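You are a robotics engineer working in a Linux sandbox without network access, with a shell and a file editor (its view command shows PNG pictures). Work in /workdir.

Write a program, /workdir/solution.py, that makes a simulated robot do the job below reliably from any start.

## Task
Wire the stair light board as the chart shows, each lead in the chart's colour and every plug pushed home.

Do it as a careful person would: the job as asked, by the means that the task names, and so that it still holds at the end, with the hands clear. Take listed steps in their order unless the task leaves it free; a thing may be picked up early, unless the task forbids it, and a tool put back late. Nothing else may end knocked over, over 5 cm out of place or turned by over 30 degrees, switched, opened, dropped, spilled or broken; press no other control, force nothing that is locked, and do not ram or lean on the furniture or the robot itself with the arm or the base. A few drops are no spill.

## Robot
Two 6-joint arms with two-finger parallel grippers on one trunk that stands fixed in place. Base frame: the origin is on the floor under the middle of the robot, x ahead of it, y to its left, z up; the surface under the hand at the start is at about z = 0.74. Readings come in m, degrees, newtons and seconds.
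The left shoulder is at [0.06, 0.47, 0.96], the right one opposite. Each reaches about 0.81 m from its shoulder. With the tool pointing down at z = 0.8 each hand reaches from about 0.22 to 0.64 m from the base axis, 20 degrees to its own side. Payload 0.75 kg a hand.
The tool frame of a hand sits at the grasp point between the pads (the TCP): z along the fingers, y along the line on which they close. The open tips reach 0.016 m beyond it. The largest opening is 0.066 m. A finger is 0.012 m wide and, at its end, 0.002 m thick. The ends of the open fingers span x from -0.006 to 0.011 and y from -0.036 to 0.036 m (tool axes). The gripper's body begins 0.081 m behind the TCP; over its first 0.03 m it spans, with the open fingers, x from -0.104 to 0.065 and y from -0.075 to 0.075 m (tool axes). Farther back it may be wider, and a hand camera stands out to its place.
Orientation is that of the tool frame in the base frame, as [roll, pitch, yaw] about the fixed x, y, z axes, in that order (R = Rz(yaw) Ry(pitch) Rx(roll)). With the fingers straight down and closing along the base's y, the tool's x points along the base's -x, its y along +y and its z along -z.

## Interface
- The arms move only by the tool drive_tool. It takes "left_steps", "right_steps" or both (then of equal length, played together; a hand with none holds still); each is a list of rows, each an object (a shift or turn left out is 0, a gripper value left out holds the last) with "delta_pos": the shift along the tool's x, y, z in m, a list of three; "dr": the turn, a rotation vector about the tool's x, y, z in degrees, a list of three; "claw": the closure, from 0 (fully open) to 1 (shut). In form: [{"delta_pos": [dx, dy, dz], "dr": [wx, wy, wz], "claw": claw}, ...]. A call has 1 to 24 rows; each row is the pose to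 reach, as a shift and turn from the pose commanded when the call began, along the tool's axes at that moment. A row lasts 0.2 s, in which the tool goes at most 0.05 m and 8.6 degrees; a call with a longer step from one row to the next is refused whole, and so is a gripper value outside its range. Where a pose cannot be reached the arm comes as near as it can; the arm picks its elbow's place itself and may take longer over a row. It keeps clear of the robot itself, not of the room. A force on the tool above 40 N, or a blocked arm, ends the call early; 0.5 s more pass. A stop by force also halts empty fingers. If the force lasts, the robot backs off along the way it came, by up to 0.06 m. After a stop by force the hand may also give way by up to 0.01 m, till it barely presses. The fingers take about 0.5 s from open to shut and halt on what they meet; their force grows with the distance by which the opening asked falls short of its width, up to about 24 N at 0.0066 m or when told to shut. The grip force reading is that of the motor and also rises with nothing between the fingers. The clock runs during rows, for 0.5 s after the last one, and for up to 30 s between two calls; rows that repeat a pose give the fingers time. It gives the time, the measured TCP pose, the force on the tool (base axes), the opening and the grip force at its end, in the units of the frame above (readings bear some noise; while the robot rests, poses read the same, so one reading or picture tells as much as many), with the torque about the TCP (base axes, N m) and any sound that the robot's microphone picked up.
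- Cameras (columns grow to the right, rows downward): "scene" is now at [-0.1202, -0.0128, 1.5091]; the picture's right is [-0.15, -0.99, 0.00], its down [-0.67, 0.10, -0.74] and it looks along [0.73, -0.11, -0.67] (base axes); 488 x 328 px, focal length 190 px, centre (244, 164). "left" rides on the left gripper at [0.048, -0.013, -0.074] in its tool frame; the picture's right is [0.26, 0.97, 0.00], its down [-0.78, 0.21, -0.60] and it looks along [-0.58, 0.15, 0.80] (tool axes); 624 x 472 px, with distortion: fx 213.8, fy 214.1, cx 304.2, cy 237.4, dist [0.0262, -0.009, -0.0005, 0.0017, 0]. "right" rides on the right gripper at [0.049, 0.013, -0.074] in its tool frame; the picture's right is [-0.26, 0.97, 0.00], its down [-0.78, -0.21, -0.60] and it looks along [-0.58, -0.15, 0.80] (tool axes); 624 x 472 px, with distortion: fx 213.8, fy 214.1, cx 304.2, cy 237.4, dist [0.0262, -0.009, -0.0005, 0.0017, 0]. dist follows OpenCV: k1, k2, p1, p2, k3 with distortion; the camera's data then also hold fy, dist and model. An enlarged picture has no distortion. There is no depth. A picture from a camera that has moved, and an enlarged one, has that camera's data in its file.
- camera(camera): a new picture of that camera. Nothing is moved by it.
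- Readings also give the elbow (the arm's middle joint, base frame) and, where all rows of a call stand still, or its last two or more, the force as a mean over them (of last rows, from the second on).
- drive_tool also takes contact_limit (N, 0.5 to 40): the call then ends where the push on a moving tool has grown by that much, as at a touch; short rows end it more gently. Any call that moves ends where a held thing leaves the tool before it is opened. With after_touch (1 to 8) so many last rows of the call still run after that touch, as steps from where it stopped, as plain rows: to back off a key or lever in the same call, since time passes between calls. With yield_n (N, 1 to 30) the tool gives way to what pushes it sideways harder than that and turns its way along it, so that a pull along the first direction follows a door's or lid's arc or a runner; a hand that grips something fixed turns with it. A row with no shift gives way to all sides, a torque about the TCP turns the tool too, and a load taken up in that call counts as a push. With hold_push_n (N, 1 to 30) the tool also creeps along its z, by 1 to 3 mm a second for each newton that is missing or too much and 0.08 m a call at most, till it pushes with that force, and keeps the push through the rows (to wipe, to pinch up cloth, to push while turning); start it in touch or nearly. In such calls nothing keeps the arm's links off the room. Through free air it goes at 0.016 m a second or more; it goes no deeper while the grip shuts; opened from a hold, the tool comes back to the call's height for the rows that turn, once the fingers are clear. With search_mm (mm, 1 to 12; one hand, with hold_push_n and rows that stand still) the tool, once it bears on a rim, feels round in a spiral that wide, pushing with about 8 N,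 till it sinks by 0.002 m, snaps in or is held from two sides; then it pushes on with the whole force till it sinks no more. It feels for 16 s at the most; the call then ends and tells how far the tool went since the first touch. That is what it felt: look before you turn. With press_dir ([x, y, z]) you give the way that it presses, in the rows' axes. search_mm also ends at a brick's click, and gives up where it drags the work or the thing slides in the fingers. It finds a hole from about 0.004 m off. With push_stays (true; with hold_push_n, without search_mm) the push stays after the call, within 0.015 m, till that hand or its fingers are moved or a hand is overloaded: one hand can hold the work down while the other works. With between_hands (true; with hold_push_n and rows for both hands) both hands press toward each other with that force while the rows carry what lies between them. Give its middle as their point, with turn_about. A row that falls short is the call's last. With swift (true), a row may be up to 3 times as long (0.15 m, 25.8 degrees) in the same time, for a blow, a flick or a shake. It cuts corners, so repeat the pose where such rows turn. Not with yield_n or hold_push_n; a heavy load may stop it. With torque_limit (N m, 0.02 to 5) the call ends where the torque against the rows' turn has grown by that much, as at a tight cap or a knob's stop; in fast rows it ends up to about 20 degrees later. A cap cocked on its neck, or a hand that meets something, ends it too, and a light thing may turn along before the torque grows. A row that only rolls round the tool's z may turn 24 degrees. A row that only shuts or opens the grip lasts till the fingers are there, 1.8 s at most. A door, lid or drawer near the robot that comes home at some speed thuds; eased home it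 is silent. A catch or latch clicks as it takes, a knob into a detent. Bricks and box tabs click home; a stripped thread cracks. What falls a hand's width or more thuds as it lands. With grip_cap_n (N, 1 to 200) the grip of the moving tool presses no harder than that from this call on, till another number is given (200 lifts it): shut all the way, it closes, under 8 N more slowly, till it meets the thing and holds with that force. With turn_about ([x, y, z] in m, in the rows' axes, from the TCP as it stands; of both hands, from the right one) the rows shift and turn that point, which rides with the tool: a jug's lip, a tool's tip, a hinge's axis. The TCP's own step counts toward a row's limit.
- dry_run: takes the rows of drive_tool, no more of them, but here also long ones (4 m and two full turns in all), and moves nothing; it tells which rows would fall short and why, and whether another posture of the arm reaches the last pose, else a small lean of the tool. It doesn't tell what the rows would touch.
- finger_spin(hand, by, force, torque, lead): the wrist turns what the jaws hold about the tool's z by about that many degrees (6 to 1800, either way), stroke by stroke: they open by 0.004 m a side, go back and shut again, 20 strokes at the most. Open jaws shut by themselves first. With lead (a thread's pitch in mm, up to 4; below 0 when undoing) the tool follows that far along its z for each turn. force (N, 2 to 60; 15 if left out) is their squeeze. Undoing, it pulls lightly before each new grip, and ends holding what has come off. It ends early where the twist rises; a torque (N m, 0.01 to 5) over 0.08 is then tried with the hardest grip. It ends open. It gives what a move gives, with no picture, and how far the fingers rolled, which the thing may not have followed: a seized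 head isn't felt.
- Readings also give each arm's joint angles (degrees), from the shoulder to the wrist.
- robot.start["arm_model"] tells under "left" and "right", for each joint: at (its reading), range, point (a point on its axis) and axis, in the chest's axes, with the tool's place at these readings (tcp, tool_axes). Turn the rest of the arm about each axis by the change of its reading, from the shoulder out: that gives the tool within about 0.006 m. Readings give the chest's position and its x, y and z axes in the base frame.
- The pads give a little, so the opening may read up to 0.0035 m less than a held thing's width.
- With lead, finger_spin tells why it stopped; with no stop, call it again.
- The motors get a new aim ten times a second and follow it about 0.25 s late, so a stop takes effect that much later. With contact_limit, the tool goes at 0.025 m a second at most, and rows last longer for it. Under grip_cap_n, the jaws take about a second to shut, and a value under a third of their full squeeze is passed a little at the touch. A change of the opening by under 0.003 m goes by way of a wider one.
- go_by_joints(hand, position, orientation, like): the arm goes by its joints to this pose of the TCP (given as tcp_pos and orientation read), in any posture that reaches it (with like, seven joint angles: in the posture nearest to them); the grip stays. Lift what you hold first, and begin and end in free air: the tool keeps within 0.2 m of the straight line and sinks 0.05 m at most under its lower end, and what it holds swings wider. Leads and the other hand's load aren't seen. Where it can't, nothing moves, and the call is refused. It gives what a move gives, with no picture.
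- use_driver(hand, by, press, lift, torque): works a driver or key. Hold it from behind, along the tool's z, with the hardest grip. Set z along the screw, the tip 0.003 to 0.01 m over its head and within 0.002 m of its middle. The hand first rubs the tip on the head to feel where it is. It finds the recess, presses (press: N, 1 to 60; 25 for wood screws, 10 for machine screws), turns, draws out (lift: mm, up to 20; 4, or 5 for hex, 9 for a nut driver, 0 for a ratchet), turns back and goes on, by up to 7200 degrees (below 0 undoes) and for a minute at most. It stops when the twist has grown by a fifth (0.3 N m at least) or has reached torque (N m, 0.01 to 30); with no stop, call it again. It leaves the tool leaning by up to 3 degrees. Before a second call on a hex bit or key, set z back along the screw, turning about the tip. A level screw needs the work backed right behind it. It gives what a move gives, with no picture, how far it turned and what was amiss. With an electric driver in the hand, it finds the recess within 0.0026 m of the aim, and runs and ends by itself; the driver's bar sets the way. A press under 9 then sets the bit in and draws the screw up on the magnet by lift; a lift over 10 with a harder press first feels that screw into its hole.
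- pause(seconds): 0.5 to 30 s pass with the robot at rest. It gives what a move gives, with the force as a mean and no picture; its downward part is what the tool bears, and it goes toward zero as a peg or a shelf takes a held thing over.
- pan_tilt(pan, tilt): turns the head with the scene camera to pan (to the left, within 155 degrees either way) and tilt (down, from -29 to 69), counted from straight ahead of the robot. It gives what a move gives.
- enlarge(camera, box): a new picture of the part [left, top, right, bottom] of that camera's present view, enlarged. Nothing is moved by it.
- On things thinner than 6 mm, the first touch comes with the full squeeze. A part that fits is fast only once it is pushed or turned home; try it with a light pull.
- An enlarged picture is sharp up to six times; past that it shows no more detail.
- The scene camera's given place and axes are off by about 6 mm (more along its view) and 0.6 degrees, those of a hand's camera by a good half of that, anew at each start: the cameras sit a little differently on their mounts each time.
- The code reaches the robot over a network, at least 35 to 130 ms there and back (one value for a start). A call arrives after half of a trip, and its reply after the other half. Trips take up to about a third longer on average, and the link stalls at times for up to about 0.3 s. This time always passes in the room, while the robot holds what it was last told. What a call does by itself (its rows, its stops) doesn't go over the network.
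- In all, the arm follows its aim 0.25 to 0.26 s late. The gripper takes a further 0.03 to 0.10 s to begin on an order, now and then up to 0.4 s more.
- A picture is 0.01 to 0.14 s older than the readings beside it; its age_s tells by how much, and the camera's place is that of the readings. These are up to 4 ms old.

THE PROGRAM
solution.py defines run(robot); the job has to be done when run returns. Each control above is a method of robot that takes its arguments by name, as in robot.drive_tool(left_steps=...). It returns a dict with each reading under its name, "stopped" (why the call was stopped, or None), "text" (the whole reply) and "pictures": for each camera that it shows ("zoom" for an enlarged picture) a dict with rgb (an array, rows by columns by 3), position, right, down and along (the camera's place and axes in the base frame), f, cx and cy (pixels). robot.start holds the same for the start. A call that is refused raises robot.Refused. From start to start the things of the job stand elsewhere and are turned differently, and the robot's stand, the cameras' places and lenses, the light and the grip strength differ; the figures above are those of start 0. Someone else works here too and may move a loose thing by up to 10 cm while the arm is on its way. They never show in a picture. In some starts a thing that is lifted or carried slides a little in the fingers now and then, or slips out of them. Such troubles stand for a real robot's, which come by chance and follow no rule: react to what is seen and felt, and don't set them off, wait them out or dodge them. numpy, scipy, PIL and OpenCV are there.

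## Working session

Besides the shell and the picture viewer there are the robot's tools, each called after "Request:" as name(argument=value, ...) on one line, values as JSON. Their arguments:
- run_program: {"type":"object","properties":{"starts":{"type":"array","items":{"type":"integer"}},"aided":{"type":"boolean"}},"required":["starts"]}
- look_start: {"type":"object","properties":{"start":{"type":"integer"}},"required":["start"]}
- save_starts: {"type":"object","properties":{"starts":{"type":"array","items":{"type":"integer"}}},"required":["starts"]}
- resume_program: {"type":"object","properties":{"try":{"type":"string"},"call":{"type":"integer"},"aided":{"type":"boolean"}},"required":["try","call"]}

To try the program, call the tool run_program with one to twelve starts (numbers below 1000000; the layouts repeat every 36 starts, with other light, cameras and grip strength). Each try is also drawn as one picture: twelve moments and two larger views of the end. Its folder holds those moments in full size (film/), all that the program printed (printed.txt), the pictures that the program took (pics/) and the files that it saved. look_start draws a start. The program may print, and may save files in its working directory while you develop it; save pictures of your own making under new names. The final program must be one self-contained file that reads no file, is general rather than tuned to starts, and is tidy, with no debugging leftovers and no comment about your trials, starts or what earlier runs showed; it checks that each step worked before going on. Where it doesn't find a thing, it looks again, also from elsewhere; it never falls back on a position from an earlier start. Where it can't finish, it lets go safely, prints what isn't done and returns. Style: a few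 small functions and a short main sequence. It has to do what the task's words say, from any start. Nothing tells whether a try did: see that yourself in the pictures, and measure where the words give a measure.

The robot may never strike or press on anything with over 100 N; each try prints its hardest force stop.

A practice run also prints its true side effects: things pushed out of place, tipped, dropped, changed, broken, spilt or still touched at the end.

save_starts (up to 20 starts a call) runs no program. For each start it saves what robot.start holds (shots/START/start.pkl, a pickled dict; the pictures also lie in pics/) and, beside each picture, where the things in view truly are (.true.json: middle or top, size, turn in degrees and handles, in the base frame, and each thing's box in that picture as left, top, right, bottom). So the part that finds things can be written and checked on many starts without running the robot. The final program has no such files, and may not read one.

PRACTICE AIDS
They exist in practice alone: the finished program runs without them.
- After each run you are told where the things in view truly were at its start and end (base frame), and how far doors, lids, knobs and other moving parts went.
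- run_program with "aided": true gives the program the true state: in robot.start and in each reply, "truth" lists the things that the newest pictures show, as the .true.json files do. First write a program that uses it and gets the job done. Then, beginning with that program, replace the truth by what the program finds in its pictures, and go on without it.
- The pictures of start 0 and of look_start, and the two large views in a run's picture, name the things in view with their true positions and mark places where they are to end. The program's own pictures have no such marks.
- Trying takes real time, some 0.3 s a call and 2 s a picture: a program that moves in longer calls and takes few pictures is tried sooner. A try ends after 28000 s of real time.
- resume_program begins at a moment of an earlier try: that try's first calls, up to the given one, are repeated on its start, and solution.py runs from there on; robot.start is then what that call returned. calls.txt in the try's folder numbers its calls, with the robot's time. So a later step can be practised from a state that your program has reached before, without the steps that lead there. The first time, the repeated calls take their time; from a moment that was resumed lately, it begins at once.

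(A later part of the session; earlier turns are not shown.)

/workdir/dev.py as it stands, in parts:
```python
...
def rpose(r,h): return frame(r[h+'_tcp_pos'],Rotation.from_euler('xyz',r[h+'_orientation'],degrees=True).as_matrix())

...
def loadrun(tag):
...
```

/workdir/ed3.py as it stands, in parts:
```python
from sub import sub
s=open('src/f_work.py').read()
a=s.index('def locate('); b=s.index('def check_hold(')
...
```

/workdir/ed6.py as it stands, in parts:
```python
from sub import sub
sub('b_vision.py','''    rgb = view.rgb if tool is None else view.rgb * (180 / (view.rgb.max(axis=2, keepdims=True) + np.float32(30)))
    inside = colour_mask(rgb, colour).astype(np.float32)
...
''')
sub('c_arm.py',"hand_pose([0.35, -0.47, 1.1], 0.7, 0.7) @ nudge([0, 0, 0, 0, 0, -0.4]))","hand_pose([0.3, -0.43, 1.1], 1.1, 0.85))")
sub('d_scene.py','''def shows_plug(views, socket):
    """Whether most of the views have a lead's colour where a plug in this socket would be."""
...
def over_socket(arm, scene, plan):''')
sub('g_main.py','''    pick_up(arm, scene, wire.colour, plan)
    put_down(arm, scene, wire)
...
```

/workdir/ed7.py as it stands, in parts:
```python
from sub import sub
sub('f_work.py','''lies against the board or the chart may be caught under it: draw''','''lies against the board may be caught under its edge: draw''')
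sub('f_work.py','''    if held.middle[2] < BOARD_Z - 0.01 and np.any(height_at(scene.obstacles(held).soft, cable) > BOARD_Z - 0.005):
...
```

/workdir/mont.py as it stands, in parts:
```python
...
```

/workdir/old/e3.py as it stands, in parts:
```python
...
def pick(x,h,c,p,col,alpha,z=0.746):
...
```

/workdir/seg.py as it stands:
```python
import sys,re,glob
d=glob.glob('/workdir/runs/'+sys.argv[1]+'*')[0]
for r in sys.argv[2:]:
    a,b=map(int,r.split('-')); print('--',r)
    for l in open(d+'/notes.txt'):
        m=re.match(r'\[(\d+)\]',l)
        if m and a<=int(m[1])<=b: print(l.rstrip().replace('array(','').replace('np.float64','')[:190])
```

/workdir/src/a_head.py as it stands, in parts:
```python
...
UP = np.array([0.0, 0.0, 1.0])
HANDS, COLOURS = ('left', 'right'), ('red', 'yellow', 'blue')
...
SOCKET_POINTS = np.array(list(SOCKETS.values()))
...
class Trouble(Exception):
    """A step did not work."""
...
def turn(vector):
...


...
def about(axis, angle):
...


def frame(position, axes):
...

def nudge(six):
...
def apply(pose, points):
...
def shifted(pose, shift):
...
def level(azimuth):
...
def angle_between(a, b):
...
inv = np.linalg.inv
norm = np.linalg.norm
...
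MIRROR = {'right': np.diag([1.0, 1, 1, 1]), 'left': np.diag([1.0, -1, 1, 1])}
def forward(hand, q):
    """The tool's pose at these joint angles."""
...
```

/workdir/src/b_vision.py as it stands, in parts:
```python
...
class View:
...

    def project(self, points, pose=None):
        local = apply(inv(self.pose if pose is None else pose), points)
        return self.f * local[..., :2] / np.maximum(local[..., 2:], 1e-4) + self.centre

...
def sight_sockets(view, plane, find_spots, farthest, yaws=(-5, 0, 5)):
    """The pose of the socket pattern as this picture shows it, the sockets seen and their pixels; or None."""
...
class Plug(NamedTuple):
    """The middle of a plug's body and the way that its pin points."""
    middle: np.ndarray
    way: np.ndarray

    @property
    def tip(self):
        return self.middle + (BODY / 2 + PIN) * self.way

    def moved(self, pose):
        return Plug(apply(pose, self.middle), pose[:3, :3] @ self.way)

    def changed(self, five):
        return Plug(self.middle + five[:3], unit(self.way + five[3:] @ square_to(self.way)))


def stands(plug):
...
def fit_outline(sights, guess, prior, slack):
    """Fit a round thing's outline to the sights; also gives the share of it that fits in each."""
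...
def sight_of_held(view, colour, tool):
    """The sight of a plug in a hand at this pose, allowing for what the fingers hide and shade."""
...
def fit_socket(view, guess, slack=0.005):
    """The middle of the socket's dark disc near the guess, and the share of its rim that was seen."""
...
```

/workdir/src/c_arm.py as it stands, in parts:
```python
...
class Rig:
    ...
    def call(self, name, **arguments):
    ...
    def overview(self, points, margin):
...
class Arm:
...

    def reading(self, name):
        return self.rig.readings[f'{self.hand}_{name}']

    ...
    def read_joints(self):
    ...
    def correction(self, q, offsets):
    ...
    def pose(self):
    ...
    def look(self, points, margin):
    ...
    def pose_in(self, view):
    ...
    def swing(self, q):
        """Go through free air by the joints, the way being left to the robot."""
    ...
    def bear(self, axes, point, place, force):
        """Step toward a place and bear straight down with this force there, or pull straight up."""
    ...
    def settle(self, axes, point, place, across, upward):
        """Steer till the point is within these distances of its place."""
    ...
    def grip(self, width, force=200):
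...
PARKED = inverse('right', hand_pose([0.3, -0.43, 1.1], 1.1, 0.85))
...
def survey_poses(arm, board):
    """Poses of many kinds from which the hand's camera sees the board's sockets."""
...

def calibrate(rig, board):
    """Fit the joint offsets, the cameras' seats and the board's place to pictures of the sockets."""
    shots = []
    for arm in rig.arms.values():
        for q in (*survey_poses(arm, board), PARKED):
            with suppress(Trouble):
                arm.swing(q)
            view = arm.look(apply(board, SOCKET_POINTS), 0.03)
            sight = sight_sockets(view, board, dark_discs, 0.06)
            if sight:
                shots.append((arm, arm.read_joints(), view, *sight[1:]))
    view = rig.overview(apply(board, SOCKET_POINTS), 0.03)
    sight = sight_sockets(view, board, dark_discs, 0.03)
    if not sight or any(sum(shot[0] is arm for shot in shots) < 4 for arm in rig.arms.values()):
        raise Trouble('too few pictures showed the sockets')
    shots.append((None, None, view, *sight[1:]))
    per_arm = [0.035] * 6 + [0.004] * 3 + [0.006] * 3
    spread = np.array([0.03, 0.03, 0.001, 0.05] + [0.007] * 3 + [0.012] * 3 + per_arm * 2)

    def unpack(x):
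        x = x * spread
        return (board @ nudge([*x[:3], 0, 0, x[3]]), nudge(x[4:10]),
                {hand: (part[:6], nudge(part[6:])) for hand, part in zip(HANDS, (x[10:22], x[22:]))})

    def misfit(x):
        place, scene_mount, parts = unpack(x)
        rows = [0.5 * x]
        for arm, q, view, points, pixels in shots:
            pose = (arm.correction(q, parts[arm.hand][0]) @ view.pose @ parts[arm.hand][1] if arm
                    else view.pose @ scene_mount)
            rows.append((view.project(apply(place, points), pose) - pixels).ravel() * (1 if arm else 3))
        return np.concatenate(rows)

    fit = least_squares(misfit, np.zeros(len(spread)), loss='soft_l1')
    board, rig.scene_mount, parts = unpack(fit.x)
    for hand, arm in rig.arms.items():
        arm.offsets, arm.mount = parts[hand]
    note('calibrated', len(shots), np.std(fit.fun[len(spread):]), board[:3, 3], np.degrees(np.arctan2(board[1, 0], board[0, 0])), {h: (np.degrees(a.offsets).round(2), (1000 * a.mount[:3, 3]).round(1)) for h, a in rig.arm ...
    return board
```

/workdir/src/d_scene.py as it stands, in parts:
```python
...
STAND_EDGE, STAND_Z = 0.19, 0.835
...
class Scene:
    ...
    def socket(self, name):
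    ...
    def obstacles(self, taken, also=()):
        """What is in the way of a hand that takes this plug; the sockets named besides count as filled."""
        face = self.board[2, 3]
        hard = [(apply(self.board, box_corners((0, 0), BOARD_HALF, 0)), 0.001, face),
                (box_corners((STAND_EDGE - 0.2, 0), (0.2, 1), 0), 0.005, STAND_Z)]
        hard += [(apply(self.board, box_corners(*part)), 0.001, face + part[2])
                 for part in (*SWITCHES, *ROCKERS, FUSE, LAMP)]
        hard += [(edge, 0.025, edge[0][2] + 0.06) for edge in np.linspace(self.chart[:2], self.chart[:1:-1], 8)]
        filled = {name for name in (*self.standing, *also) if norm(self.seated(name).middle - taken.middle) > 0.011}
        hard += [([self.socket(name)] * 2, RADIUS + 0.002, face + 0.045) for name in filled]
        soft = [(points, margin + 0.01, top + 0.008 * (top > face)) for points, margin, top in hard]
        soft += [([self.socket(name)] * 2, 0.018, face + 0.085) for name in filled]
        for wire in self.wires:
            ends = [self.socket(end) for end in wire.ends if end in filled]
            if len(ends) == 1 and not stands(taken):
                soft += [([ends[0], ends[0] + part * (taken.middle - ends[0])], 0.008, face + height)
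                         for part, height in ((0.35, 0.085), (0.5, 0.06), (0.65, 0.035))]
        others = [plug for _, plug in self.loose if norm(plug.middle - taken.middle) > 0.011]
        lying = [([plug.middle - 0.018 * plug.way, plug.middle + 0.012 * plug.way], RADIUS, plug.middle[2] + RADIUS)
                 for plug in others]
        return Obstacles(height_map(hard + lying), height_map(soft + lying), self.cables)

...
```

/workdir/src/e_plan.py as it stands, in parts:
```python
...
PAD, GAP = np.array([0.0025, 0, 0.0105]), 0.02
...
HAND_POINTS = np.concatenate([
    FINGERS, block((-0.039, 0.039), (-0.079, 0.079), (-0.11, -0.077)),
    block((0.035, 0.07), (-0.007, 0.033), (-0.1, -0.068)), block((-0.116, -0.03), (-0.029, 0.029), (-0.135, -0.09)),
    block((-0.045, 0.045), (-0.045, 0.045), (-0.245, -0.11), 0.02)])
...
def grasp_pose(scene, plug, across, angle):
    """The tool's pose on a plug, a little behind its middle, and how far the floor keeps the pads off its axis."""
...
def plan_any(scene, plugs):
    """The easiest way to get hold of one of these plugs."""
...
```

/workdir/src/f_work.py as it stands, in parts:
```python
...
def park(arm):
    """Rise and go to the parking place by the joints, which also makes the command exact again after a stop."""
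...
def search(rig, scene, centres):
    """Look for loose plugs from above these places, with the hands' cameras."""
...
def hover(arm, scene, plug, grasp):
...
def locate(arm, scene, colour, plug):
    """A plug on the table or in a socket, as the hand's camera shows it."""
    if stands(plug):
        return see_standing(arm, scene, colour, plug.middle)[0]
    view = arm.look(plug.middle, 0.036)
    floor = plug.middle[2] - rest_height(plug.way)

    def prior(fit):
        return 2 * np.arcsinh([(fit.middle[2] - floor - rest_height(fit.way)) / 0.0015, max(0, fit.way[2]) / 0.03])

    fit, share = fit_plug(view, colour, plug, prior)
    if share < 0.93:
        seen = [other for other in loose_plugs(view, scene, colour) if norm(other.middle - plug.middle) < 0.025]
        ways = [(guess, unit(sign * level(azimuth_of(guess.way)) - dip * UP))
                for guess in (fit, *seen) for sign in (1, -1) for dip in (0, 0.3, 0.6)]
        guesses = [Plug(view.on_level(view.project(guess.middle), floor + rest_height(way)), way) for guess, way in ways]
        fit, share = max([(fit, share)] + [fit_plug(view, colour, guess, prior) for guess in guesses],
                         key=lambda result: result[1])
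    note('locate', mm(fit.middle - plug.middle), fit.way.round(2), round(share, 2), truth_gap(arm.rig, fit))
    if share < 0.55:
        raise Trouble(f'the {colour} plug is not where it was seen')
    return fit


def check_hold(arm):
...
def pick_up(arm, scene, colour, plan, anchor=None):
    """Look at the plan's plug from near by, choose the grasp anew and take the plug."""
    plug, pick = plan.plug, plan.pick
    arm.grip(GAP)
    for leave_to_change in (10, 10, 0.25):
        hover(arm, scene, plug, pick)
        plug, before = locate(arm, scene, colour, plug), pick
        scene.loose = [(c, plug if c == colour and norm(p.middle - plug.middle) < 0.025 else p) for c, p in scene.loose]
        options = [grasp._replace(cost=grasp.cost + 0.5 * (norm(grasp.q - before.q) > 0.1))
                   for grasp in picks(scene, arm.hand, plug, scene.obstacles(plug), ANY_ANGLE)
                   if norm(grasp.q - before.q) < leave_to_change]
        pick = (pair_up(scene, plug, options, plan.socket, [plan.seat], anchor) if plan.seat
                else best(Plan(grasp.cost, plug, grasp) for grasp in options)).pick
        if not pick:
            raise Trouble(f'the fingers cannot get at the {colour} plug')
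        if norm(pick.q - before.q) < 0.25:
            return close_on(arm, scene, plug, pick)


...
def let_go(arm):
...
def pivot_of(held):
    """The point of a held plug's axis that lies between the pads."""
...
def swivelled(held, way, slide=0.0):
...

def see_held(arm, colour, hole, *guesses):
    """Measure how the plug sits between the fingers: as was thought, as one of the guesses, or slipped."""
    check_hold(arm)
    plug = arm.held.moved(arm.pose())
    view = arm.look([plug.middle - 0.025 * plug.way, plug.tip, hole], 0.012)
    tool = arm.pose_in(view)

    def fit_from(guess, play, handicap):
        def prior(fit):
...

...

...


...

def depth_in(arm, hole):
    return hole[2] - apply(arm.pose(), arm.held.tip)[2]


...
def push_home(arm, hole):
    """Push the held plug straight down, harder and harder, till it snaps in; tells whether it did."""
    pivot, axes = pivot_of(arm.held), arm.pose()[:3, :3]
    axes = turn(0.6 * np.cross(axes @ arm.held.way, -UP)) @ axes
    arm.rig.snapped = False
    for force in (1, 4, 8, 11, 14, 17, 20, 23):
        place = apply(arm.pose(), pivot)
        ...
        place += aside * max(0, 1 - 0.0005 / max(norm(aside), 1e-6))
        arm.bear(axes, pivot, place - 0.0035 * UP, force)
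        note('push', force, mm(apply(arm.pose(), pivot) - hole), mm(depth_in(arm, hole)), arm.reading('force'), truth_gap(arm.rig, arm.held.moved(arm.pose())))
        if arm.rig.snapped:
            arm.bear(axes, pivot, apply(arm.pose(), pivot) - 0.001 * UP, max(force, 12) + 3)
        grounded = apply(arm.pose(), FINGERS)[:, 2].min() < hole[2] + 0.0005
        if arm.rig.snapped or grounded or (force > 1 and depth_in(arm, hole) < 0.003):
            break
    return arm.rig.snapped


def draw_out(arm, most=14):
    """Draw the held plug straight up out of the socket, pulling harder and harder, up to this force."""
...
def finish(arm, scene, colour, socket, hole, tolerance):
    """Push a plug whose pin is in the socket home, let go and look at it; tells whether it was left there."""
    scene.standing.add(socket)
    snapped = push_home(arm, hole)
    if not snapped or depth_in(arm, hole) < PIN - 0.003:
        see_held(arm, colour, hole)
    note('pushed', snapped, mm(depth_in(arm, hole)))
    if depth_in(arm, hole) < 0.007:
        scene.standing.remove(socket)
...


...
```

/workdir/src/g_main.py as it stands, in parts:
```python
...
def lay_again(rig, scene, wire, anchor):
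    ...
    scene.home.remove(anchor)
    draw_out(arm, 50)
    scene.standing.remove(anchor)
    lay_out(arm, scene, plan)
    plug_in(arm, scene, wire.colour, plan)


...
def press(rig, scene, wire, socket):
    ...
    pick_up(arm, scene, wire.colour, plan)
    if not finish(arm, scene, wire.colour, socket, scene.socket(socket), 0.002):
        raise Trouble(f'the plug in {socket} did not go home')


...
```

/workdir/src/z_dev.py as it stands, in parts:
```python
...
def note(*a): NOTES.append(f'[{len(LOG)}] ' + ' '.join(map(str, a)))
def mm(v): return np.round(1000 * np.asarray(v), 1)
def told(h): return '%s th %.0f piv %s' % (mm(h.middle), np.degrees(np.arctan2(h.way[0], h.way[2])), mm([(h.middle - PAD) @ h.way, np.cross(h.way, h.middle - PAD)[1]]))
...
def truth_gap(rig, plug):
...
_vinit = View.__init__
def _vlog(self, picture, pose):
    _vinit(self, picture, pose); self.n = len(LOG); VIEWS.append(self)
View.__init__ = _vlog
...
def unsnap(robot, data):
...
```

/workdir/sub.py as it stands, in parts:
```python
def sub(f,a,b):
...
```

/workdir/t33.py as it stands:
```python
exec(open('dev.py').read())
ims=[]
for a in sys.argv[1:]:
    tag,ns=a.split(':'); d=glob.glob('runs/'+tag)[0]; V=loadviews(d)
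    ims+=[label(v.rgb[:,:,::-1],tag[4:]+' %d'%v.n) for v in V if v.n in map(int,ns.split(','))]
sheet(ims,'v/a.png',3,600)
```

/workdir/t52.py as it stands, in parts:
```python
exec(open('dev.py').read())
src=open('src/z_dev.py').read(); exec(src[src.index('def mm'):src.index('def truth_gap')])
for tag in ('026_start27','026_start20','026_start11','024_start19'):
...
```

```bash
cd /workdir && python3 seg.py 031_start20 158-166 232-240 262-270; python3 t25.py 031_start20 161-166 235-240 266-270; python3 - <<'E'
exec(open('/workdir/dev.py').read())
d,L,S,V=loadrun('031_start20')
for n in (164,239,269): print(n,[l for l in L[n-1][2]['text'].split('\n') if 'reach' in l][0][:420])
E
```

```text
-- 158-166
[158] vaulted 2.2
[160] held [ 2.5  0.7 11.2] th 44 piv [ 0.5 -0.5] [0.81, 0.79, 0.78, 0.59, 0.59, 0.57] TRUE d[ -4. -39.   6.] z0.789 tilt 1/4
[160] stood [-2.3 -1.  -6.9] 4.0
[161] push 1 [-2.4  1.6 22. ] 7.5 [-2.6, -4.1, 9.6] TRUE d[ -6. -39.   6.] z0.789 tilt 1/2
[162] push 4 [-2.6  1.2 21.2] 8.3 [-1.7, -1.1, 7.4] TRUE d[ -6. -40.   5.] z0.789 tilt 1/2
[163] push 8 [-2.5  1.3 21. ] 8.5 [-3.8, -7.0, 13.2] TRUE d[ -6. -40.   5.] z0.789 tilt 1/2
[164] TROUBLE the right hand fell short of its aim
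[165] pull 2 [-0.3 -0.2  0. ] [2.5, 9.9, -9.7]
[166] pull 5 [-0.2 -0.2  0.3] [3.3, 8.3, -8.6]
-- 232-240
[232] vaulted -0.8
[234] held [-1.6  0.4  8.2] th 32 piv [-4.1 -2.2] [0.81, 0.87, 0.79, 0.05, 0.75, 0.31] TRUE d[-5.  7. -1.] z0.796 tilt 6/8
[234] stood [-2.2  3.  -6.5] 8.0
[235] push 1 [-1.9  1.4 16.8] 8.0 [-1.4, -2.0, -1.2] TRUE d[-6.  6. -1.] z0.796 tilt 3/4
[236] push 4 [-2.   1.7 15.8] 9.0 [-4.2, -4.2, 5.5] TRUE d[-6.  6. -0.] z0.794 tilt 2/3
[237] push 8 [-2.1  1.8 14.1] 10.7 [-4.1, -5.2, 12.7] TRUE d[-7.  6. -1.] z0.793 tilt 2/3
[238] HEARD snap
[238] push 11 [-2.3  2.3 11.5] 13.3 [-1.8, 0.8, 10.3] TRUE d[-7.  7. -1.] z0.790 tilt 2/3
[239] TROUBLE the right hand fell short of its aim
[240] pull 2 [-0.2 -0.2 -0. ] [4.3, 10.7, -9.2]
-- 262-270
[262] push 1 [-1.1  1.4 19.1] 14.1 [0.5, -0.2, 9.9] TRUE d[-6.  3. -1.] z0.790 tilt 1/0
[263] push 4 [-1.4  1.3 18.6] 14.7 [1.2, 1.2, 9.8] TRUE d[-6.  4. -2.] z0.790 tilt 1/0
[264] push 8 [-1.4  1.4 17.6] 15.7 [-3.2, -5.6, 14.9] TRUE d[-6.  4. -1.] z0.789 tilt 1/0
[265] push 11 [-1.5  1.4 17.6] 15.7 [-3.5, -5.8, 19.4] TRUE d[-6.  3. -1.] z0.789 tilt 1/0
[266] push 14 [-1.5  1.8 17.5] 15.8 [-5.5, -8.3, 20.4] TRUE d[-6.  4. -0.] z0.788 tilt 1/0
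[267] push 17 [-1.7  1.8 17.5] 15.8 [-5.2, -7.9, 22.2] TRUE d[-6.  4. -1.] z0.788 tilt 1/0
[268] push 20 [-1.8  2.2 17.3] 16.0 [0.3, -2.0, 26.6] TRUE d[-6.  4. -1.] z0.788 tilt 0/0
[269] TROUBLE the right hand fell short of its aim
[270] pull 2 [-0.3 -0.5 -0. ] [2.9, 8.6, 0.4]
--- 161-166
161 r 1 pad [ 19. -89.  21.] F [-3. -4. 10.] q [  62.   32.  107.   74.   24. -108.] lag [ 0.4 -0.  -0.2 -0.3  0.1  0.6] w 0.0103  
162 r 1 pad [ 20. -89.  21.] F [-2. -1.  7.] q [  62.   32.  107.   76.   24. -110.] lag [ 0.4 -0.3 -0.2  0.1  0.1  0.2] w 0.0103  
163 r 1 pad [ 20. -89.  20.] F [-4. -7. 13.] q [  62.   32.  107.   76.   24. -110.] lag [ 0.4 -0.8 -0.  -0.4  0.1  0.8] w 0.0103  
164 r 1 pad [ 20. -89.  20.] F [-5. -6. 12.] q [  62.   32.  107.   76.   24. -110.] lag [0. 0. 0. 0. 0. 0.] w 0.0103  OOR
165 r 1 pad [ 20. -89.  20.] F [  2.  10. -10.] q [  62.   32.  107.   75.   24. -109.] lag [ 0.2  2.2  0.   0.1 -0.4 -0.3] w 0.0103  
166 r 1 pad [ 20. -89.  21.] F [ 3.  8. -9.] q [  62.   32.  107.   75.   24. -110.] lag [ 0.3  2.6  0.2  0.1 -0.3 -0.5] w 0.0103  
--- 235-240
235 r 1 pad [ 94. -89.  16.] F [-1. -2. -1.] q [  59.   24.  120.   72.   20. -108.] lag [ 0.1  1.1  0.4 -0.7  0.4  1.3] w 0.0107  
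236 r 1 pad [ 94. -89.  15.] F [-4. -4.  6.] q [  59.   25.  120.   70.   21. -106.] lag [ 0.4 -0.2  0.4  0.1  0.1  0. ] w 0.0107  
237 r 1 pad [ 94. -90.  13.] F [-4. -5. 13.] q [  59.   25.  120.   70.   21. -106.] lag [ 0.4 -0.5 -0.   0.   0.1  0.1] w 0.0107  
238 r 1 pad [ 93. -90.  11.] F [-2.  1. 10.] q [  59.   25.  120.   70.   20. -106.] lag [ 0.5 -0.7 -0.2  0.  -0.   0.6] w 0.0107  
239 r 1 pad [ 93. -90.  11.] F [-2.  0. 10.] q [  59.   25.  120.   70.   20. -106.] lag [0. 0. 0. 0. 0. 0.] w 0.0107  OOR
240 r 1 pad [ 94. -90.  11.] F [ 4. 11. -9.] q [  59.   25.  120.   69.   20. -106.] lag [ 0.1  2.2 -0.1  0.  -0.1 -0.8] w 0.0107  
--- 266-270
266 r 1 pad [ 93. -90.  18.] F [-6. -8. 20.] q [ 60.  24. 116.  48.  21. -83.] lag [ 0.3 -1.4 -0.3  0.1  0.1  0.7] w 0.0105  
267 r 1 pad [ 93. -90.  17.] F [-5. -8. 22.] q [ 60.  24. 116.  48.  21. -83.] lag [ 0.4 -1.6 -0.6 -0.1  0.3  0.8] w 0.0105  
268 r 1 pad [ 92. -90.  17.] F [ 0. -2. 27.] q [ 60.  24. 116.  48.  21. -84.] lag [ 0.2 -1.8 -1.2  0.7  0.3 -0.2] w 0.0105  
269 r 1 pad [ 92. -90.  17.] F [-1. -2. 28.] q [ 60.  24. 116.  48.  21. -83.] lag [0. 0. 0. 0. 0. 0.] w 0.0105  OOR
270 r 1 pad [ 93. -90.  17.] F [3. 9. 0.] q [ 60.  24. 116.  47.  21. -82.] lag [ 0.3  2.   0.5 -0.5 -0.3 -0.1] w 0.0105  
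164 right hand out of reach, approached as far as the arm can: row 1 (row 1: the arm would meet the robot's body; short by 0.005 m and 1.0 degrees)
239 right hand out of reach, approached as far as the arm can: row 1 (row 1: the arm would meet the robot's body; short by 0.01 m and 1.0 degrees)
269 right hand out of reach, approached as far as the arm can: row 1 (row 1: the arm would meet the robot's body; short by 0.003 m and 0.0 degrees)
```

```bash
cd /workdir && cat > t59.py <<'E'
exec(open('dev.py').read())
import re
def cmd_pose(L,n,h):
    k=L[n-1][1][h+'_steps'][-1]; return forward(h,L[n-1][3][h])@frame(k['delta_pos'],turn(np.radians(k['dr'])))
def clear(h,P):
    p=apply(P@MIRROR[h],HAND_POINTS); d=norm(np.maximum(np.c_[p[:,0]-0.19,p[:,2]-0.835],0),axis=1)+np.minimum(np.maximum(p[:,0]-0.19,p[:,2]-0.835),0); i=d.argmin(); return d[i]*1000,HAND_POINTS[i],p[i]
for tag in ['031_start20','031_start27','026_start27','026_start19','026_start16','026_start20','024_start11','030_start15']:
    if not glob.glob('runs/'+tag): continue
    d,L,S,V=loadrun(tag); rows=[]
    for n,l in enumerate(L,1):
        for h in HANDS:
            if 'delta_pos' in l[1].get(h+'_steps',[{}])[-1]:
                c=clear(h,cmd_pose(L,n,h)); m=re.search(r"robot's body; short by (\S+)",l[2]['text'])
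                if c[0]<12 or m: rows.append((c[0],n,h,m and m[1],c[1].round(3),c[2].round(3),clear(h,rpose(l[2],h))[0]))
    ok=sorted([r for r in rows if not r[3]],key=lambda r:r[0])[:3]
    for r in ok+[r for r in rows if r[3]]: print(tag,'%.0f'%r[0],*r[1:-1],'now %.0f'%r[-1])
E
python3 t59.py; grep -h PLAN runs/031_start20/notes.txt | head -4
```

```text
031_start20 -12 163 right None [ 0.039  0.079 -0.077] [ 0.173 -0.083  0.823] now -6
031_start20 -11 315 right None [ 0.039  0.079 -0.077] [ 0.159 -0.155  0.824] now -4
031_start20 -10 314 right None [ 0.039  0.059 -0.077] [ 0.177 -0.153  0.825] now -4
031_start20 -15 164 right 0.005 [ 0.039  0.079 -0.077] [ 0.172 -0.085  0.82 ] now -6
031_start20 -13 239 right 0.01 [ 0.039  0.079 -0.077] [ 0.162 -0.153  0.822] now -3
031_start20 -7 269 right 0.003 [ 0.039  0.079 -0.077] [ 0.163 -0.152  0.828] now 10
031_start20 -13 316 right 0.004 [ 0.039  0.069 -0.077] [ 0.168 -0.155  0.822] now -4
031_start20 -11 349 right 0.003 [ 0.039  0.079 -0.077] [ 0.167 -0.154  0.824] now -2
031_start27 -8 83 left None [ 0.039  0.069 -0.077] [0.181 0.157 0.827] now 0
031_start27 -7 221 right None [ 0.039  0.069 -0.077] [ 0.182 -0.214  0.828] now -1
031_start27 -7 126 right None [ 0.039  0.079 -0.077] [ 0.183 -0.109  0.826] now 1
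026_start27 -9 601 left None [ 0.039  0.069 -0.077] [0.181 0.152 0.826] now -3
026_start27 -9 602 left None [ 0.039  0.069 -0.077] [0.181 0.151 0.826] now -3
026_start27 -4 600 left None [ 0.039  0.069 -0.077] [0.182 0.15  0.831] now -1
026_start20 -5 192 right None [ 0.039  0.079 -0.077] [ 0.174 -0.088  0.83 ] now 2
026_start20 -5 179 right None [ 0.039  0.079 -0.077] [ 0.171 -0.086  0.83 ] now -0
026_start20 -3 177 right None [ 0.039  0.079 -0.077] [ 0.173 -0.087  0.832] now 2
030_start15 -5 159 right None [ 0.039  0.079 -0.085] [ 0.185 -0.088  0.826] now -3
030_start15 -4 158 right None [ 0.039  0.079 -0.085] [ 0.186 -0.087  0.829] now -3
030_start15 -2 157 right None [ 0.039  0.079 -0.077] [ 0.188 -0.08   0.829] now -3
[51] PLAN 4.7 left [0.291 0.303 0.746] th70 g0 (0.3) -> supply L b40 sw-30 (3.4) L[20. 19.]
[93] PLAN 3.6 left [ 0.351 -0.016  0.783] th70 g0 (0.8) -> fuse IN b40 sw-45 (1.8)
[134] PLAN 4.2 right [ 0.346 -0.409  0.746] th70 g0 (0.3) -> supply N b40 sw30 (2.9) L[-15.  21.]
[205] PLAN 4.7 right [0.332 0.067 0.783] th80 g8 (1.6) -> lamp N b40 sw30 (1.3)
```

```bash
cd /workdir && python3 - <<'E'
import re,glob,numpy as np
for d in sorted(glob.glob('runs/026*')+glob.glob('runs/03[01]*')):
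    prev=None
    for l in open(d+'/notes.txt'):
        m=re.match(r'\[(\d+)\] (gripped|held) .*?th (\S+) piv \[(.*?)\]( \[(.*?)\])?(.*)',l)
        if not m: continue
        if m[2]=='held':
            sh=[float(x) for x in m[6].split(',')]
            if len(sh)>6 and sh[-1]>max(sh[:3] if len(sh)==7 and prev[0]=='gripped' else sh[:3]) and prev[0]=='gripped':
                t=re.search(r'd\[(.*?)\] z\S+ tilt (\S+)',m[7]); ok=np.abs(np.array(t[1].split(),float)).max()<15
                print(d[5:],m[1],'th',prev[1],'->',m[3],'piv',prev[2],'->',m[4],'narrow %.2f wide %.2f'%(max(sh[:3]),sh[-1]+0.08),t[2] if ok else '-')
        prev=(m[2],m[3],m[4])
E
```

```text
026_start11 145 th 70 -> 63 piv  3.6 -2.2 ->  4.2 -3.3 narrow 0.71 wide 0.95 -
026_start11 398 th 80 -> 77 piv  5.1 -1.5 ->  4.4 -2.2 narrow 0.69 wide 0.79 26/23
026_start11 437 th 70 -> 68 piv  6.2 -1.7 ->  6.  -2.6 narrow 0.75 wide 0.86 21/19
026_start11 507 th 71 -> 68 piv  6.5 -2.  ->  4.5 -3.3 narrow 0.76 wide 0.95 21/18
026_start11 626 th 60 -> 46 piv 5.2 0.2 ->  5.9 -0.4 narrow 0.74 wide 0.86 5/10
026_start14 62 th 70 -> 74 piv  4.5 -1.6 ->  4.1 -2.3 narrow 0.50 wide 0.74 17/19
026_start14 369 th 70 -> 71 piv  4.9 -0.7 ->  4.  -1.1 narrow 0.65 wide 0.74 -
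026_start17 100 th 100 -> 92 piv  6.5 -0.9 ->  2.  -2.2 narrow 0.62 wide 0.80 44/36
026_start17 261 th 70 -> 72 piv  4.7 -0.8 ->  4.5 -1.3 narrow 0.75 wide 0.84 21/23
026_start26 519 th 80 -> 78 piv 3.9 0.8 ->  4.  -0.6 narrow 0.70 wide 0.83 27/24
026_start27 198 th 70 -> 64 piv  4.2 -2.9 ->  4.  -4.4 narrow 0.76 wide 0.88 -
026_start31 547 th 70 -> 75 piv 5.5 1.2 -> 6.2 1.5 narrow 0.74 wide 0.84 16/20
030_start13 234 th 80 -> 78 piv  4.1 -1.1 ->  3.7 -2.7 narrow 0.55 wide 0.72 26/23
030_start13 573 th 70 -> 67 piv 5.1 0.9 ->  4.3 -0.6 narrow 0.60 wide 0.84 14/12
030_start23 141 th 70 -> 63 piv  2.8 -1.2 ->  4.3 -2.6 narrow 0.70 wide 0.81 -
030_start23 180 th 80 -> 68 piv  5.7 -0.1 ->  5.4 -1.1 narrow 0.73 wide 0.84 -
030_start24 516 th 70 -> 81 piv 3.9 1.8 -> 6.  3.8 narrow 0.63 wide 0.85 15/26
030_start28 316 th 70 -> 71 piv  6.2 -2.  ->  5.8 -3.1 narrow 0.75 wide 0.87 21/21
030_start30 536 th 80 -> 68 piv  5.  -0.3 ->  6.6 -2.2 narrow 0.69 wide 0.84 27/13
030_start30 627 th 55 -> 57 piv 6.1 0.6 ->  9.2 -1.2 narrow 0.76 wide 0.92 13/11
030_start34 449 th 90 -> 88 piv 4.  1.6 -> 3.9 0.8 narrow 0.75 wide 0.91 35/33
030_start34 539 th 80 -> 71 piv 5.8 1.4 -> 4.9 0.6 narrow 0.69 wide 0.85 24/16
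031_start21 281 th 80 -> 80 piv  4.8 -1.1 ->  6.  -1.8 narrow 0.70 wide 0.87 -
```

```bash
cd /workdir && python3 - <<'E'
from sub import sub
sub('b_vision.py','''    def project(self, points, pose=None):
        local = apply(inv(self.pose if pose is None else pose), points)
''','''    def at(self, pose):
        """The same picture with the camera's pose put right."""
        view = copy.copy(self)
        view.pose = pose
        return view

    def project(self, points):
        local = apply(inv(self.pose), points)
''')
s=open('src/c_arm.py').read()
a=s.index('def calibrate(')
s=s[:a]+'''def calibrate(rig, board):
    """Fit the joint offsets, the cameras' seats and the board's place to pictures of the sockets."""
    shots = []
    for arm in rig.arms.values():
        for q in (*survey_poses(arm, board), PARKED):
            with suppress(Trouble):
                arm.swing(q)
            shots.append((arm, arm.read_joints(), arm.look(apply(board, SOCKET_POINTS), 0.035)))
    shots.append((None, None, rig.overview(apply(board, SOCKET_POINTS), 0.03)))
    per_arm = [0.035] * 6 + [0.004] * 3 + [0.006] * 3
    spread = np.array([0.03, 0.03, 0.001, 0.05] + [0.007] * 3 + [0.012] * 3 + per_arm * 2)

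    def unpack(x):
        x = x * spread
        return (board @ nudge([*x[:3], 0, 0, x[3]]), nudge(x[4:10]),
                {hand: (part[:6], nudge(part[6:])) for hand, part in zip(HANDS, (x[10:22], x[22:]))})

    def views(x):
        _, scene_mount, parts = unpack(x)
        return [view.at(arm.correction(q, parts[arm.hand][0]) @ view.pose @ parts[arm.hand][1] if arm
                        else view.pose @ scene_mount) for arm, q, view in shots]

    def misfit(x):
        place = unpack(x)[0]
        return np.concatenate([0.5 * x] + [(view.project(apply(place, sight[1])) - sight[2]).ravel() * (1 if arm else 3)
                                           for (arm, *_), view, sight in zip(shots, views(x), sights) if sight])

    x = np.zeros(len(spread))
    for farthest in (0.06, 0.03):
        sights = [sight_sockets(view, unpack(x)[0], dark_discs, farthest) for view in views(x)]
        x = least_squares(misfit, x, loss='soft_l1').x
    seen_by = [arm for (arm, *_), sight in zip(shots, sights) if sight]
    if None not in seen_by or any(seen_by.count(arm) < 4 for arm in rig.arms.values()):
        raise Trouble('too few pictures showed the sockets')
    place, rig.scene_mount, parts = unpack(x)
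    for hand, arm in rig.arms.items():
        arm.offsets, arm.mount = parts[hand]
    note('calibrated', len(seen_by), len(shots), np.std(misfit(x)[len(spread):]), place[:3, 3], np.degrees(np.arctan2(place[1, 0], place[0, 0])), {h: (np.degrees(a.offsets).round(2), (1000 * a.mount[:3, 3]).round(1)) for h, a in rig.arms.items()})
    return place
'''
open('src/c_arm.py','w').write(s)
sub('c_arm.py','''    def reading(self, name):''','''    @property
    def other(self):
        return next(arm for arm in self.rig.arms.values() if arm is not self)

    def reading(self, name):''')
s=open('src/f_work.py').read()
a=s.index('def see_held('); b=s.index('def depth_in(')
s=s[:a]+'''def fit_held(sights, tool, guesses, play):
    """The best fit, from these guesses, of a plug that can slide and turn between the pads; and its shares."""
    def fit_from(guess):
        def prior(fit):
            held = fit.moved(inv(tool))
            return [held.middle[1] / 0.001, held.way[1] / 0.02, np.cross(guess.way, held.way)[1] / play,
                    np.cross(guess.way, held.middle - guess.middle)[1] / (0.0006 * len(sights))]

        fit, shares = fit_outline(sights, guess.moved(tool), prior, 0.004)
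        return fit.moved(inv(tool)), shares

    return max(map(fit_from, guesses), key=lambda result: sum(result[1]))


def see_held(arm, colour, hole, *guesses):
    """Measure how the plug sits between the fingers; gives the socket's place as the same picture has it.

    The hand's own camera hardly shows how far the plug has turned, so the other hand looks on from the side.
    """
    check_hold(arm)
    plug = arm.held.moved(arm.pose())
    view, side = (eye.look([plug.middle - 0.025 * plug.way, plug.tip, hole], 0.012) for eye in (arm, arm.other))
    (seen, rim), (beside, side_rim) = fit_socket(view, hole), fit_socket(side, hole, 0.007)
    hole, tool = seen if rim > 0.3 else hole, arm.pose_in(view)
    sights = [sight_of_held(each, colour, tool) for each in (view, side.at(shifted(side.pose, hole - beside)))]
    likely = [swivelled(guess, guess.way, slide) for guess in (arm.held, *guesses) for slide in (0, 0.004, -0.004)]
    slipped = [swivelled(arm.held, about(1, angle) @ UP, slide)
               for slide in (0.004, -0.003, -0.01) for angle in np.radians(range(25, 131, 15))]
    play = 0.012 if arm.freshly_held else 0.04
    for starts in (likely, slipped) if side_rim > 0.55 else ():
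        held, shares = fit_held(sights, tool, starts, 0.1)
        note('side', told(held), np.round(shares, 2), round(side_rim, 2), mm(hole - beside))
        if min(shares) > 0.45 and sum(shares) > 1.25:
            likely, play = [held], 0.012
            break
    held, (share,) = fit_held(sights[:1], tool, likely, play)
    if share < 0.6:
        other, (better,) = fit_held(sights[:1], tool, slipped, 0.06)
        note('wide', told(held), round(share, 2), '->', told(other), round(better, 2))
        held, share = (other, better) if better > share + 0.2 else (held, share)
    note('held', told(held), [round(float(share), 2)], truth_gap(arm.rig, held.moved(tool)))
    if share < 0.45:
        raise Trouble(f'the {colour} plug was not made out between the fingers')
    arm.held, arm.freshly_held = held, False
    return hole if rim > 0.3 else None


def line_up(arm, colour, hole, axes):
    """Look at the pin and the socket together; gives the socket's place as the camera has it."""
    arm.settle(axes, arm.held.tip, hole + 0.011 * UP, 0.005, 0.005)
    seen = see_held(arm, colour, hole)
    if seen is None:
        raise Trouble('the socket is not where it was seen')
    note('socket', mm(seen - hole), 'tip', mm(apply(arm.pose(), arm.held.tip) - seen))
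    pivot = pivot_of(arm.held)
    if (not 0.025 < norm(arm.held.tip - pivot) < 0.042 or norm(pivot - PAD) > 0.008
            or angle_between(axes @ arm.held.way, -UP) > 1):
        raise Trouble(f'the {colour} plug has slipped in the fingers')
    return seen


'''+s[b:]
open('src/f_work.py','w').write(s)
sub('f_work.py','''        arm.bear(axes, pivot, place - 0.0035 * UP, force)
        note('push', force, mm(apply(arm.pose(), pivot) - hole), mm(depth_in(arm, hole)), arm.reading('force'), truth_gap(arm.rig, arm.held.moved(arm.pose())))
        if arm.rig.snapped:
            arm.bear(axes, pivot, apply(arm.pose(), pivot) - 0.001 * UP, max(force, 12) + 3)
''','''        arm.bear(axes, pivot, place - 0.0035 * UP, force)
        note('push', force, mm(apply(arm.pose(), pivot) - hole), mm(depth_in(arm, hole)), arm.reading('force'), truth_gap(arm.rig, arm.held.moved(arm.pose())))
        if arm.rig.snapped:
            arm.bear(axes, pivot, apply(arm.pose(), pivot) - 0.001 * UP, max(force, 12) + 3)
''')
sub('f_work.py','''    scene.standing.add(socket)
    snapped = push_home(arm, hole)
''','''    scene.standing.add(socket)
    arm.rig.snapped = False
    with suppress(Trouble):
        push_home(arm, hole)
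    snapped = arm.rig.snapped
''')
sub('f_work.py','''    arm.rig.snapped = False
    for force in (1,''','''    for force in (1,''')
sub('f_work.py','''            break
    return arm.rig.snapped
''','''            return
''')
sub('f_work.py','''till it snaps in; tells whether it did."""''','''till it snaps in."""''')
sub('f_work.py','''    draw_out(arm, 50)''','''    draw_out(arm, 50)''') if False else None
sub('g_main.py','''    draw_out(arm, 50)
''','''    draw_out(arm, 50)
    arm.freshly_held = False
''')
sub('d_scene.py','''0.005, STAND_Z)]''','''0.005, STAND_Z + 0.012 * stands(taken))]''')
sub('z_dev.py','''_vinit(self, picture, pose); self.n''','''_vinit(self, picture, pose); self.n''')
E
grep -n "project(.*, pose" src/*.py; cat prep.sh src/x_step.py; cat sub.py
```

```text
python3 - <<EE
import pickle
S=pickle.load(open('runs/$1/snaps.pkl','rb')); open('v/snap.pkl','wb').write(S[$2])
EE
python3 build.py v/snap.pkl ${3:-src/x_step.py}
MAXTROUBLE, MAXCALLS = 7, 1000
def _run(robot):
    rig, scene = unsnap(robot, zlib.decompress(base64.b64decode(SNAP)))
    wire = next(w for w in scene.wires if not scene.home.issuperset(w.ends))
    lay_wire(rig, scene, wire)
    snap(rig, scene)
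def sub(f,a,b):
    f='/workdir/src/'+f; s=open(f).read(); assert s.count(a)==1,(f,a,s.count(a)); open(f,'w').write(s.replace(a,b))
```

```bash
cd /workdir && python3 - <<'E'
from sub import sub
sub('g_main.py','''    if not finish(arm, scene, wire.colour, socket, scene.socket(socket), 0.002):
''','''    finish(arm, scene, wire.colour, socket, scene.socket(socket), 0.002)
    if socket not in scene.home:
''')
E
cat > src/x_spin.py <<'E'
MAXTROUBLE, MAXCALLS = 7, 1000
def _run(robot):
    rig, scene = unsnap(robot, zlib.decompress(base64.b64decode(SNAP)))
    arm = rig.arms['right']
    def tell(what):
        for k in range(2):
            arm.look(np.array([0.335, -0.36, 0.745]), 0.13)
            note(what, rig.readings['time_s'], [(t['name'][5:], np.round(t['centre'], 3).tolist(), t.get('tilt')) for t in rig.readings['truth'] if 'blue' in t['name']])
            rig.call('pause', seconds=2)
    tell('before')
    plan = plan_any(scene, [Plug(np.array([0.375, -0.335, 0.746]), level(2.3))])
    arm.grip(GAP); hover(arm, scene, plan.plug, plan.pick)
    pose = grasp_pose(scene, plan.plug, plan.pick.across, plan.pick.angle)[0]
    arm.settle(pose[:3, :3], PAD, apply(pose, PAD), 0.002, 0.002)
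    tell('down'); rig.call('pause', seconds=20); tell('waited')
    let_go(arm); tell('up'); park(arm); tell('parked')
E
sh prep.sh 030_start32 132 src/x_spin.py; sed -n 128,135p runs/030_start32/calls.txt | cut -c1-120
```

```text
128 225.2 s enlarge
129 225.3 s enlarge
130 227.7 s enlarge
131 227.8 s enlarge
132 228.0 s enlarge
133 242.3 s drive_tool
134 247.5 s drive_tool
135 247.6 s enlarge
```

Request:
resume_program(try="030_start32", call=132, aided=true)

```text
start 32: the program ran to its end; ended at 291 s after 31 calls; force stops 0; side effects: none; picture: runs/032_start32/film.png
truly, at the start (base frame, m): red lead middle [0.4, 0.318, 0.743]; red plug middle [0.321, 0.291, 0.746], turned -57.0 degrees; red plug middle [0.344, 0.256, 0.746], turned -57.0 degrees; red lead middle [0.579, -0.243, 0.743]; red plug middle [0.496, -0.257, 0.746], turned -65.0 degrees; yellow lead middle [0.536, 0.403, 0.743]; yellow plug middle [0.453, 0.395, 0.746], turned -70.0 degrees; yellow plug middle [0.467, 0.356, 0.746], turned -70.0 degrees; yellow lead middle [0.374, -0.268, 0.744]; yellow plug middle [0.307, -0.219, 0.746], turned -111.0 degrees; yellow plug middle [0.29, -0.258, 0.746], turned -111.0 degrees; red lead middle [0.405, 0.41, 0.743]; red plug middle [0.324, 0.413, 0.746], turned -82.0 degrees; red plug middle [0.329, 0.371, 0.746], turned -82.0 degrees; blue lead middle [0.371, -0.295, 0.744]; blue plug middle [0.292, -0.33, 0.746], turned -52.0 degrees
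truly, at the end (base frame, m): red lead middle [0.4, 0.318, 0.743]; red plug middle [0.321, 0.291, 0.746], turned -57.0 degrees; red plug middle [0.344, 0.256, 0.746], turned -57.0 degrees; red lead middle [0.579, -0.243, 0.743]; red plug middle [0.496, -0.257, 0.746], turned -65.0 degrees; red plug middle [0.514, -0.295, 0.746], turned -66.0 degrees; yellow lead middle [0.536, 0.403, 0.743]; yellow plug middle [0.453, 0.395, 0.746], turned -70.0 degrees; yellow plug middle [0.467, 0.356, 0.746], turned -70.0 degrees; yellow lead middle [0.497, 0.021, 0.798]; yellow plug middle [0.423, 0.097, 0.782], turned -123.0 degrees; yellow plug middle [0.468, -0.034, 0.789], turned -34.0 degrees; red lead middle [0.405, 0.41, 0.743]; red plug middle [0.324, 0.413, 0.746], turned -82.0 degrees; red plug middle [0.329, 0.371, 0.746], turned -82.0 degrees; blue lead middle [0.385, -0.438, 0.743]
0 troubles 31 calls 86 s
```

```bash
cd /workdir && cat runs/032_start32/notes.txt | cut -c1-200
```

```text
[1] before 224.9 [('lead', [0.371, -0.288, 0.753], None)]
[3] before 227.7 [('lead', [0.32, -0.281, 0.753], None)]
[10] down 240.4 [('lead', [0.32, -0.451, 0.753], None)]
[12] down 243.2 [('lead', [0.373, -0.443, 0.753], None)]
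[15] waited 266.5 [('lead', [0.385, -0.438, 0.743], None)]
[17] waited 269.3 [('lead', [0.385, -0.438, 0.743], None)]
[22] up 275.0 [('lead', [0.385, -0.438, 0.743], None)]
[24] up 277.7 [('lead', [0.385, -0.438, 0.743], None)]
[28] parked 285.1 [('lead', [0.385, -0.438, 0.743], None)]
[30] parked 287.8 [('lead', [0.385, -0.438, 0.743], None)]
```

```bash
cd /workdir && python3 - <<'E'
from sub import sub
sub('f_work.py','''    if share < 0.55:
        raise Trouble(f'the {colour} plug is not where it was seen')
    return fit
''','''    return fit if share > 0.55 else None


def bar_the_way(arm, scene, plug, grasp):
    """A plug that is elsewhere each time is rolling about: set the fingers down in its path, so that it stops."""
    note('BAR THE WAY')
    pose = grasp_pose(scene, plug, grasp.across, grasp.angle)[0]
    arm.settle(pose[:3, :3], PAD, apply(pose, PAD), 0.003, 0.002)
    arm.rig.call('pause', seconds=25)
''')
sub('f_work.py','''    """A plug on the table or in a socket, as the hand's camera shows it."""''','''    """A plug on the table or in a socket, as the hand's camera shows it; None if it is not there."""''')
sub('f_work.py','''        plug, before = locate(arm, scene, colour, plug), pick
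''','''        found = locate(arm, scene, colour, plug)
        if not found:
            if len(scene.setbacks) > 1:
                bar_the_way(arm, scene, plug, pick)
            raise Trouble(f'the {colour} plug is not where it was seen')
        plug, before = found, pick
''')
E
python3 seg.py 030_start30 165-197 | grep -v "pull [0-9] \|pull [12][0-9]"; python3 t25.py 030_start30 191-197; grep -h -B1 "LAY AGAIN" runs/03[01]*/notes.txt | grep -v "^--" | grep -v "LAY AG" | sed 's/array(//g; s/np.float64//g'; python3 t33.py 030_start30:163,166,171 030_start24:243,246,247 030_start13:341,344,345
```

```text
-- 165-197
[165] board 0.9 0.0
[168] snap 9 loose 3 standing 3 home t 310.5
[168] LANDED ([-37.3, -16.8,   6. ]), (113.2), (-102.0))
[168] LAY AGAIN 4.0 right [ 0.483 -0.129  0.79 ] th30 g90 (0.2) -> downstairs 2 b30 sw15 (3.8) L[-91. -66.]
[171] standing [-0.3 -0.2] 0.73 0.95 gap -0.1 TRUE d[ 3. -4. -1.] z0.789 tilt 1/1
[177] at grasp [ 1.4 -0.1 -0.6]
[178] gripped 0.0108 [ 3.8  0.  14. ] th 30 piv [ 3.7 -0.7]
[189] pull 32 [1.8 2.  7.6] [12.5, 11.1, -27.4]
[190] pull 35 [2.3 2.3 8.3] [10.5, 8.9, -29.7]
[191] HEARD pop
[191] pull 38 [ 4.5  4.2 11.4] [14.4, 13.3, -30.3]
[192] pull 41 [ 9.9  8.5 18.9] [27.0, 22.7, -32.2]
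[194] hang ([[[  48.,    0., -194.])]], 'mate side', (0.0), 'trail', (98.0))
[195] STOPPED stopped in row 21 (right hand): the force on the tool passed its limit at 40 N (the readings are from after the stop); the commanded pose is now the measured one
[195] TROUBLE stopped in row 21 (right hand): the force on the tool passed its limit at 40 N (the readings are from after the stop); the commanded pose is now the measured one
[196] PUT DOWN 5.5 right [ 0.347 -0.094  0.781] th70 g0 (0.5)
--- 191-197
191 r 1 pad [54. 48. 30.] F [ 14.  13. -30.] q [40. 33. 96. -3. 21.  4.] lag [ 0.1  6.9  1.2  0.2  1.  -0.3] w 0.011  
192 r 1 pad [49. 53. 38.] F [ 27.  23. -32.] q [40. 33. 95. -3. 21.  4.] lag [0.1 7.6 0.4 0.1 0.5 0.1] w 0.0105  
193 r 15 pad [ -65. -105.  285.] F [ 9. 14.  5.] q [57. 23. 59.  7. 76. -5.] lag [-1.6  8.8 -0.3  2.5  0.7 -0.8] w 0.0105  
194 pause
195 r 21 pad [-65.   9.   9.] F [2. 2. 1.] q [ 47.  48.  70.  16.  40. -26.] lag [0. 0. 0. 0. 0. 0.] w 0.011 stopped in row 21 (right hand): the force on the tool passed 
196 r 2 pad [-68.  12.  26.] F [ 3.  3. -5.] q [ 47.  47.  70.  16.  40. -26.] lag [ 0.1  1.   0.7 -0.1 -0.2 -0.1] w 0.011  
197 r 18 pad [ 27. -88.  45.] F [0. 1. 3.] q [51. 48. 61.  3. 90. 11.] lag [-0.  -1.2  0.7  0.1 -0.7  0. ] w 0.011  
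[346] LANDED ([ -37.2, -126.1,  -28.1]), (49.7), (-124.0))
[498] LANDED ([ -45.3, -124.5,  -31. ]), (53.3), (-126.0))
[248] LANDED ([  67.7, -127.3,  -29.1]), (169.9), (-71.0))
[563] LANDED ([-134.2,  -18.2,    6. ]), (31.7), (-3.0))
[168] LANDED ([-37.3, -16.8,   6. ]), (113.2), (-102.0))
[608] LANDED ([-191.3,  -51.4,  -29.5]), (51.1), (-94.0))
[354] LANDED ([ 75.4, -70.1,   6. ]), (171.4), (-26.0))
```

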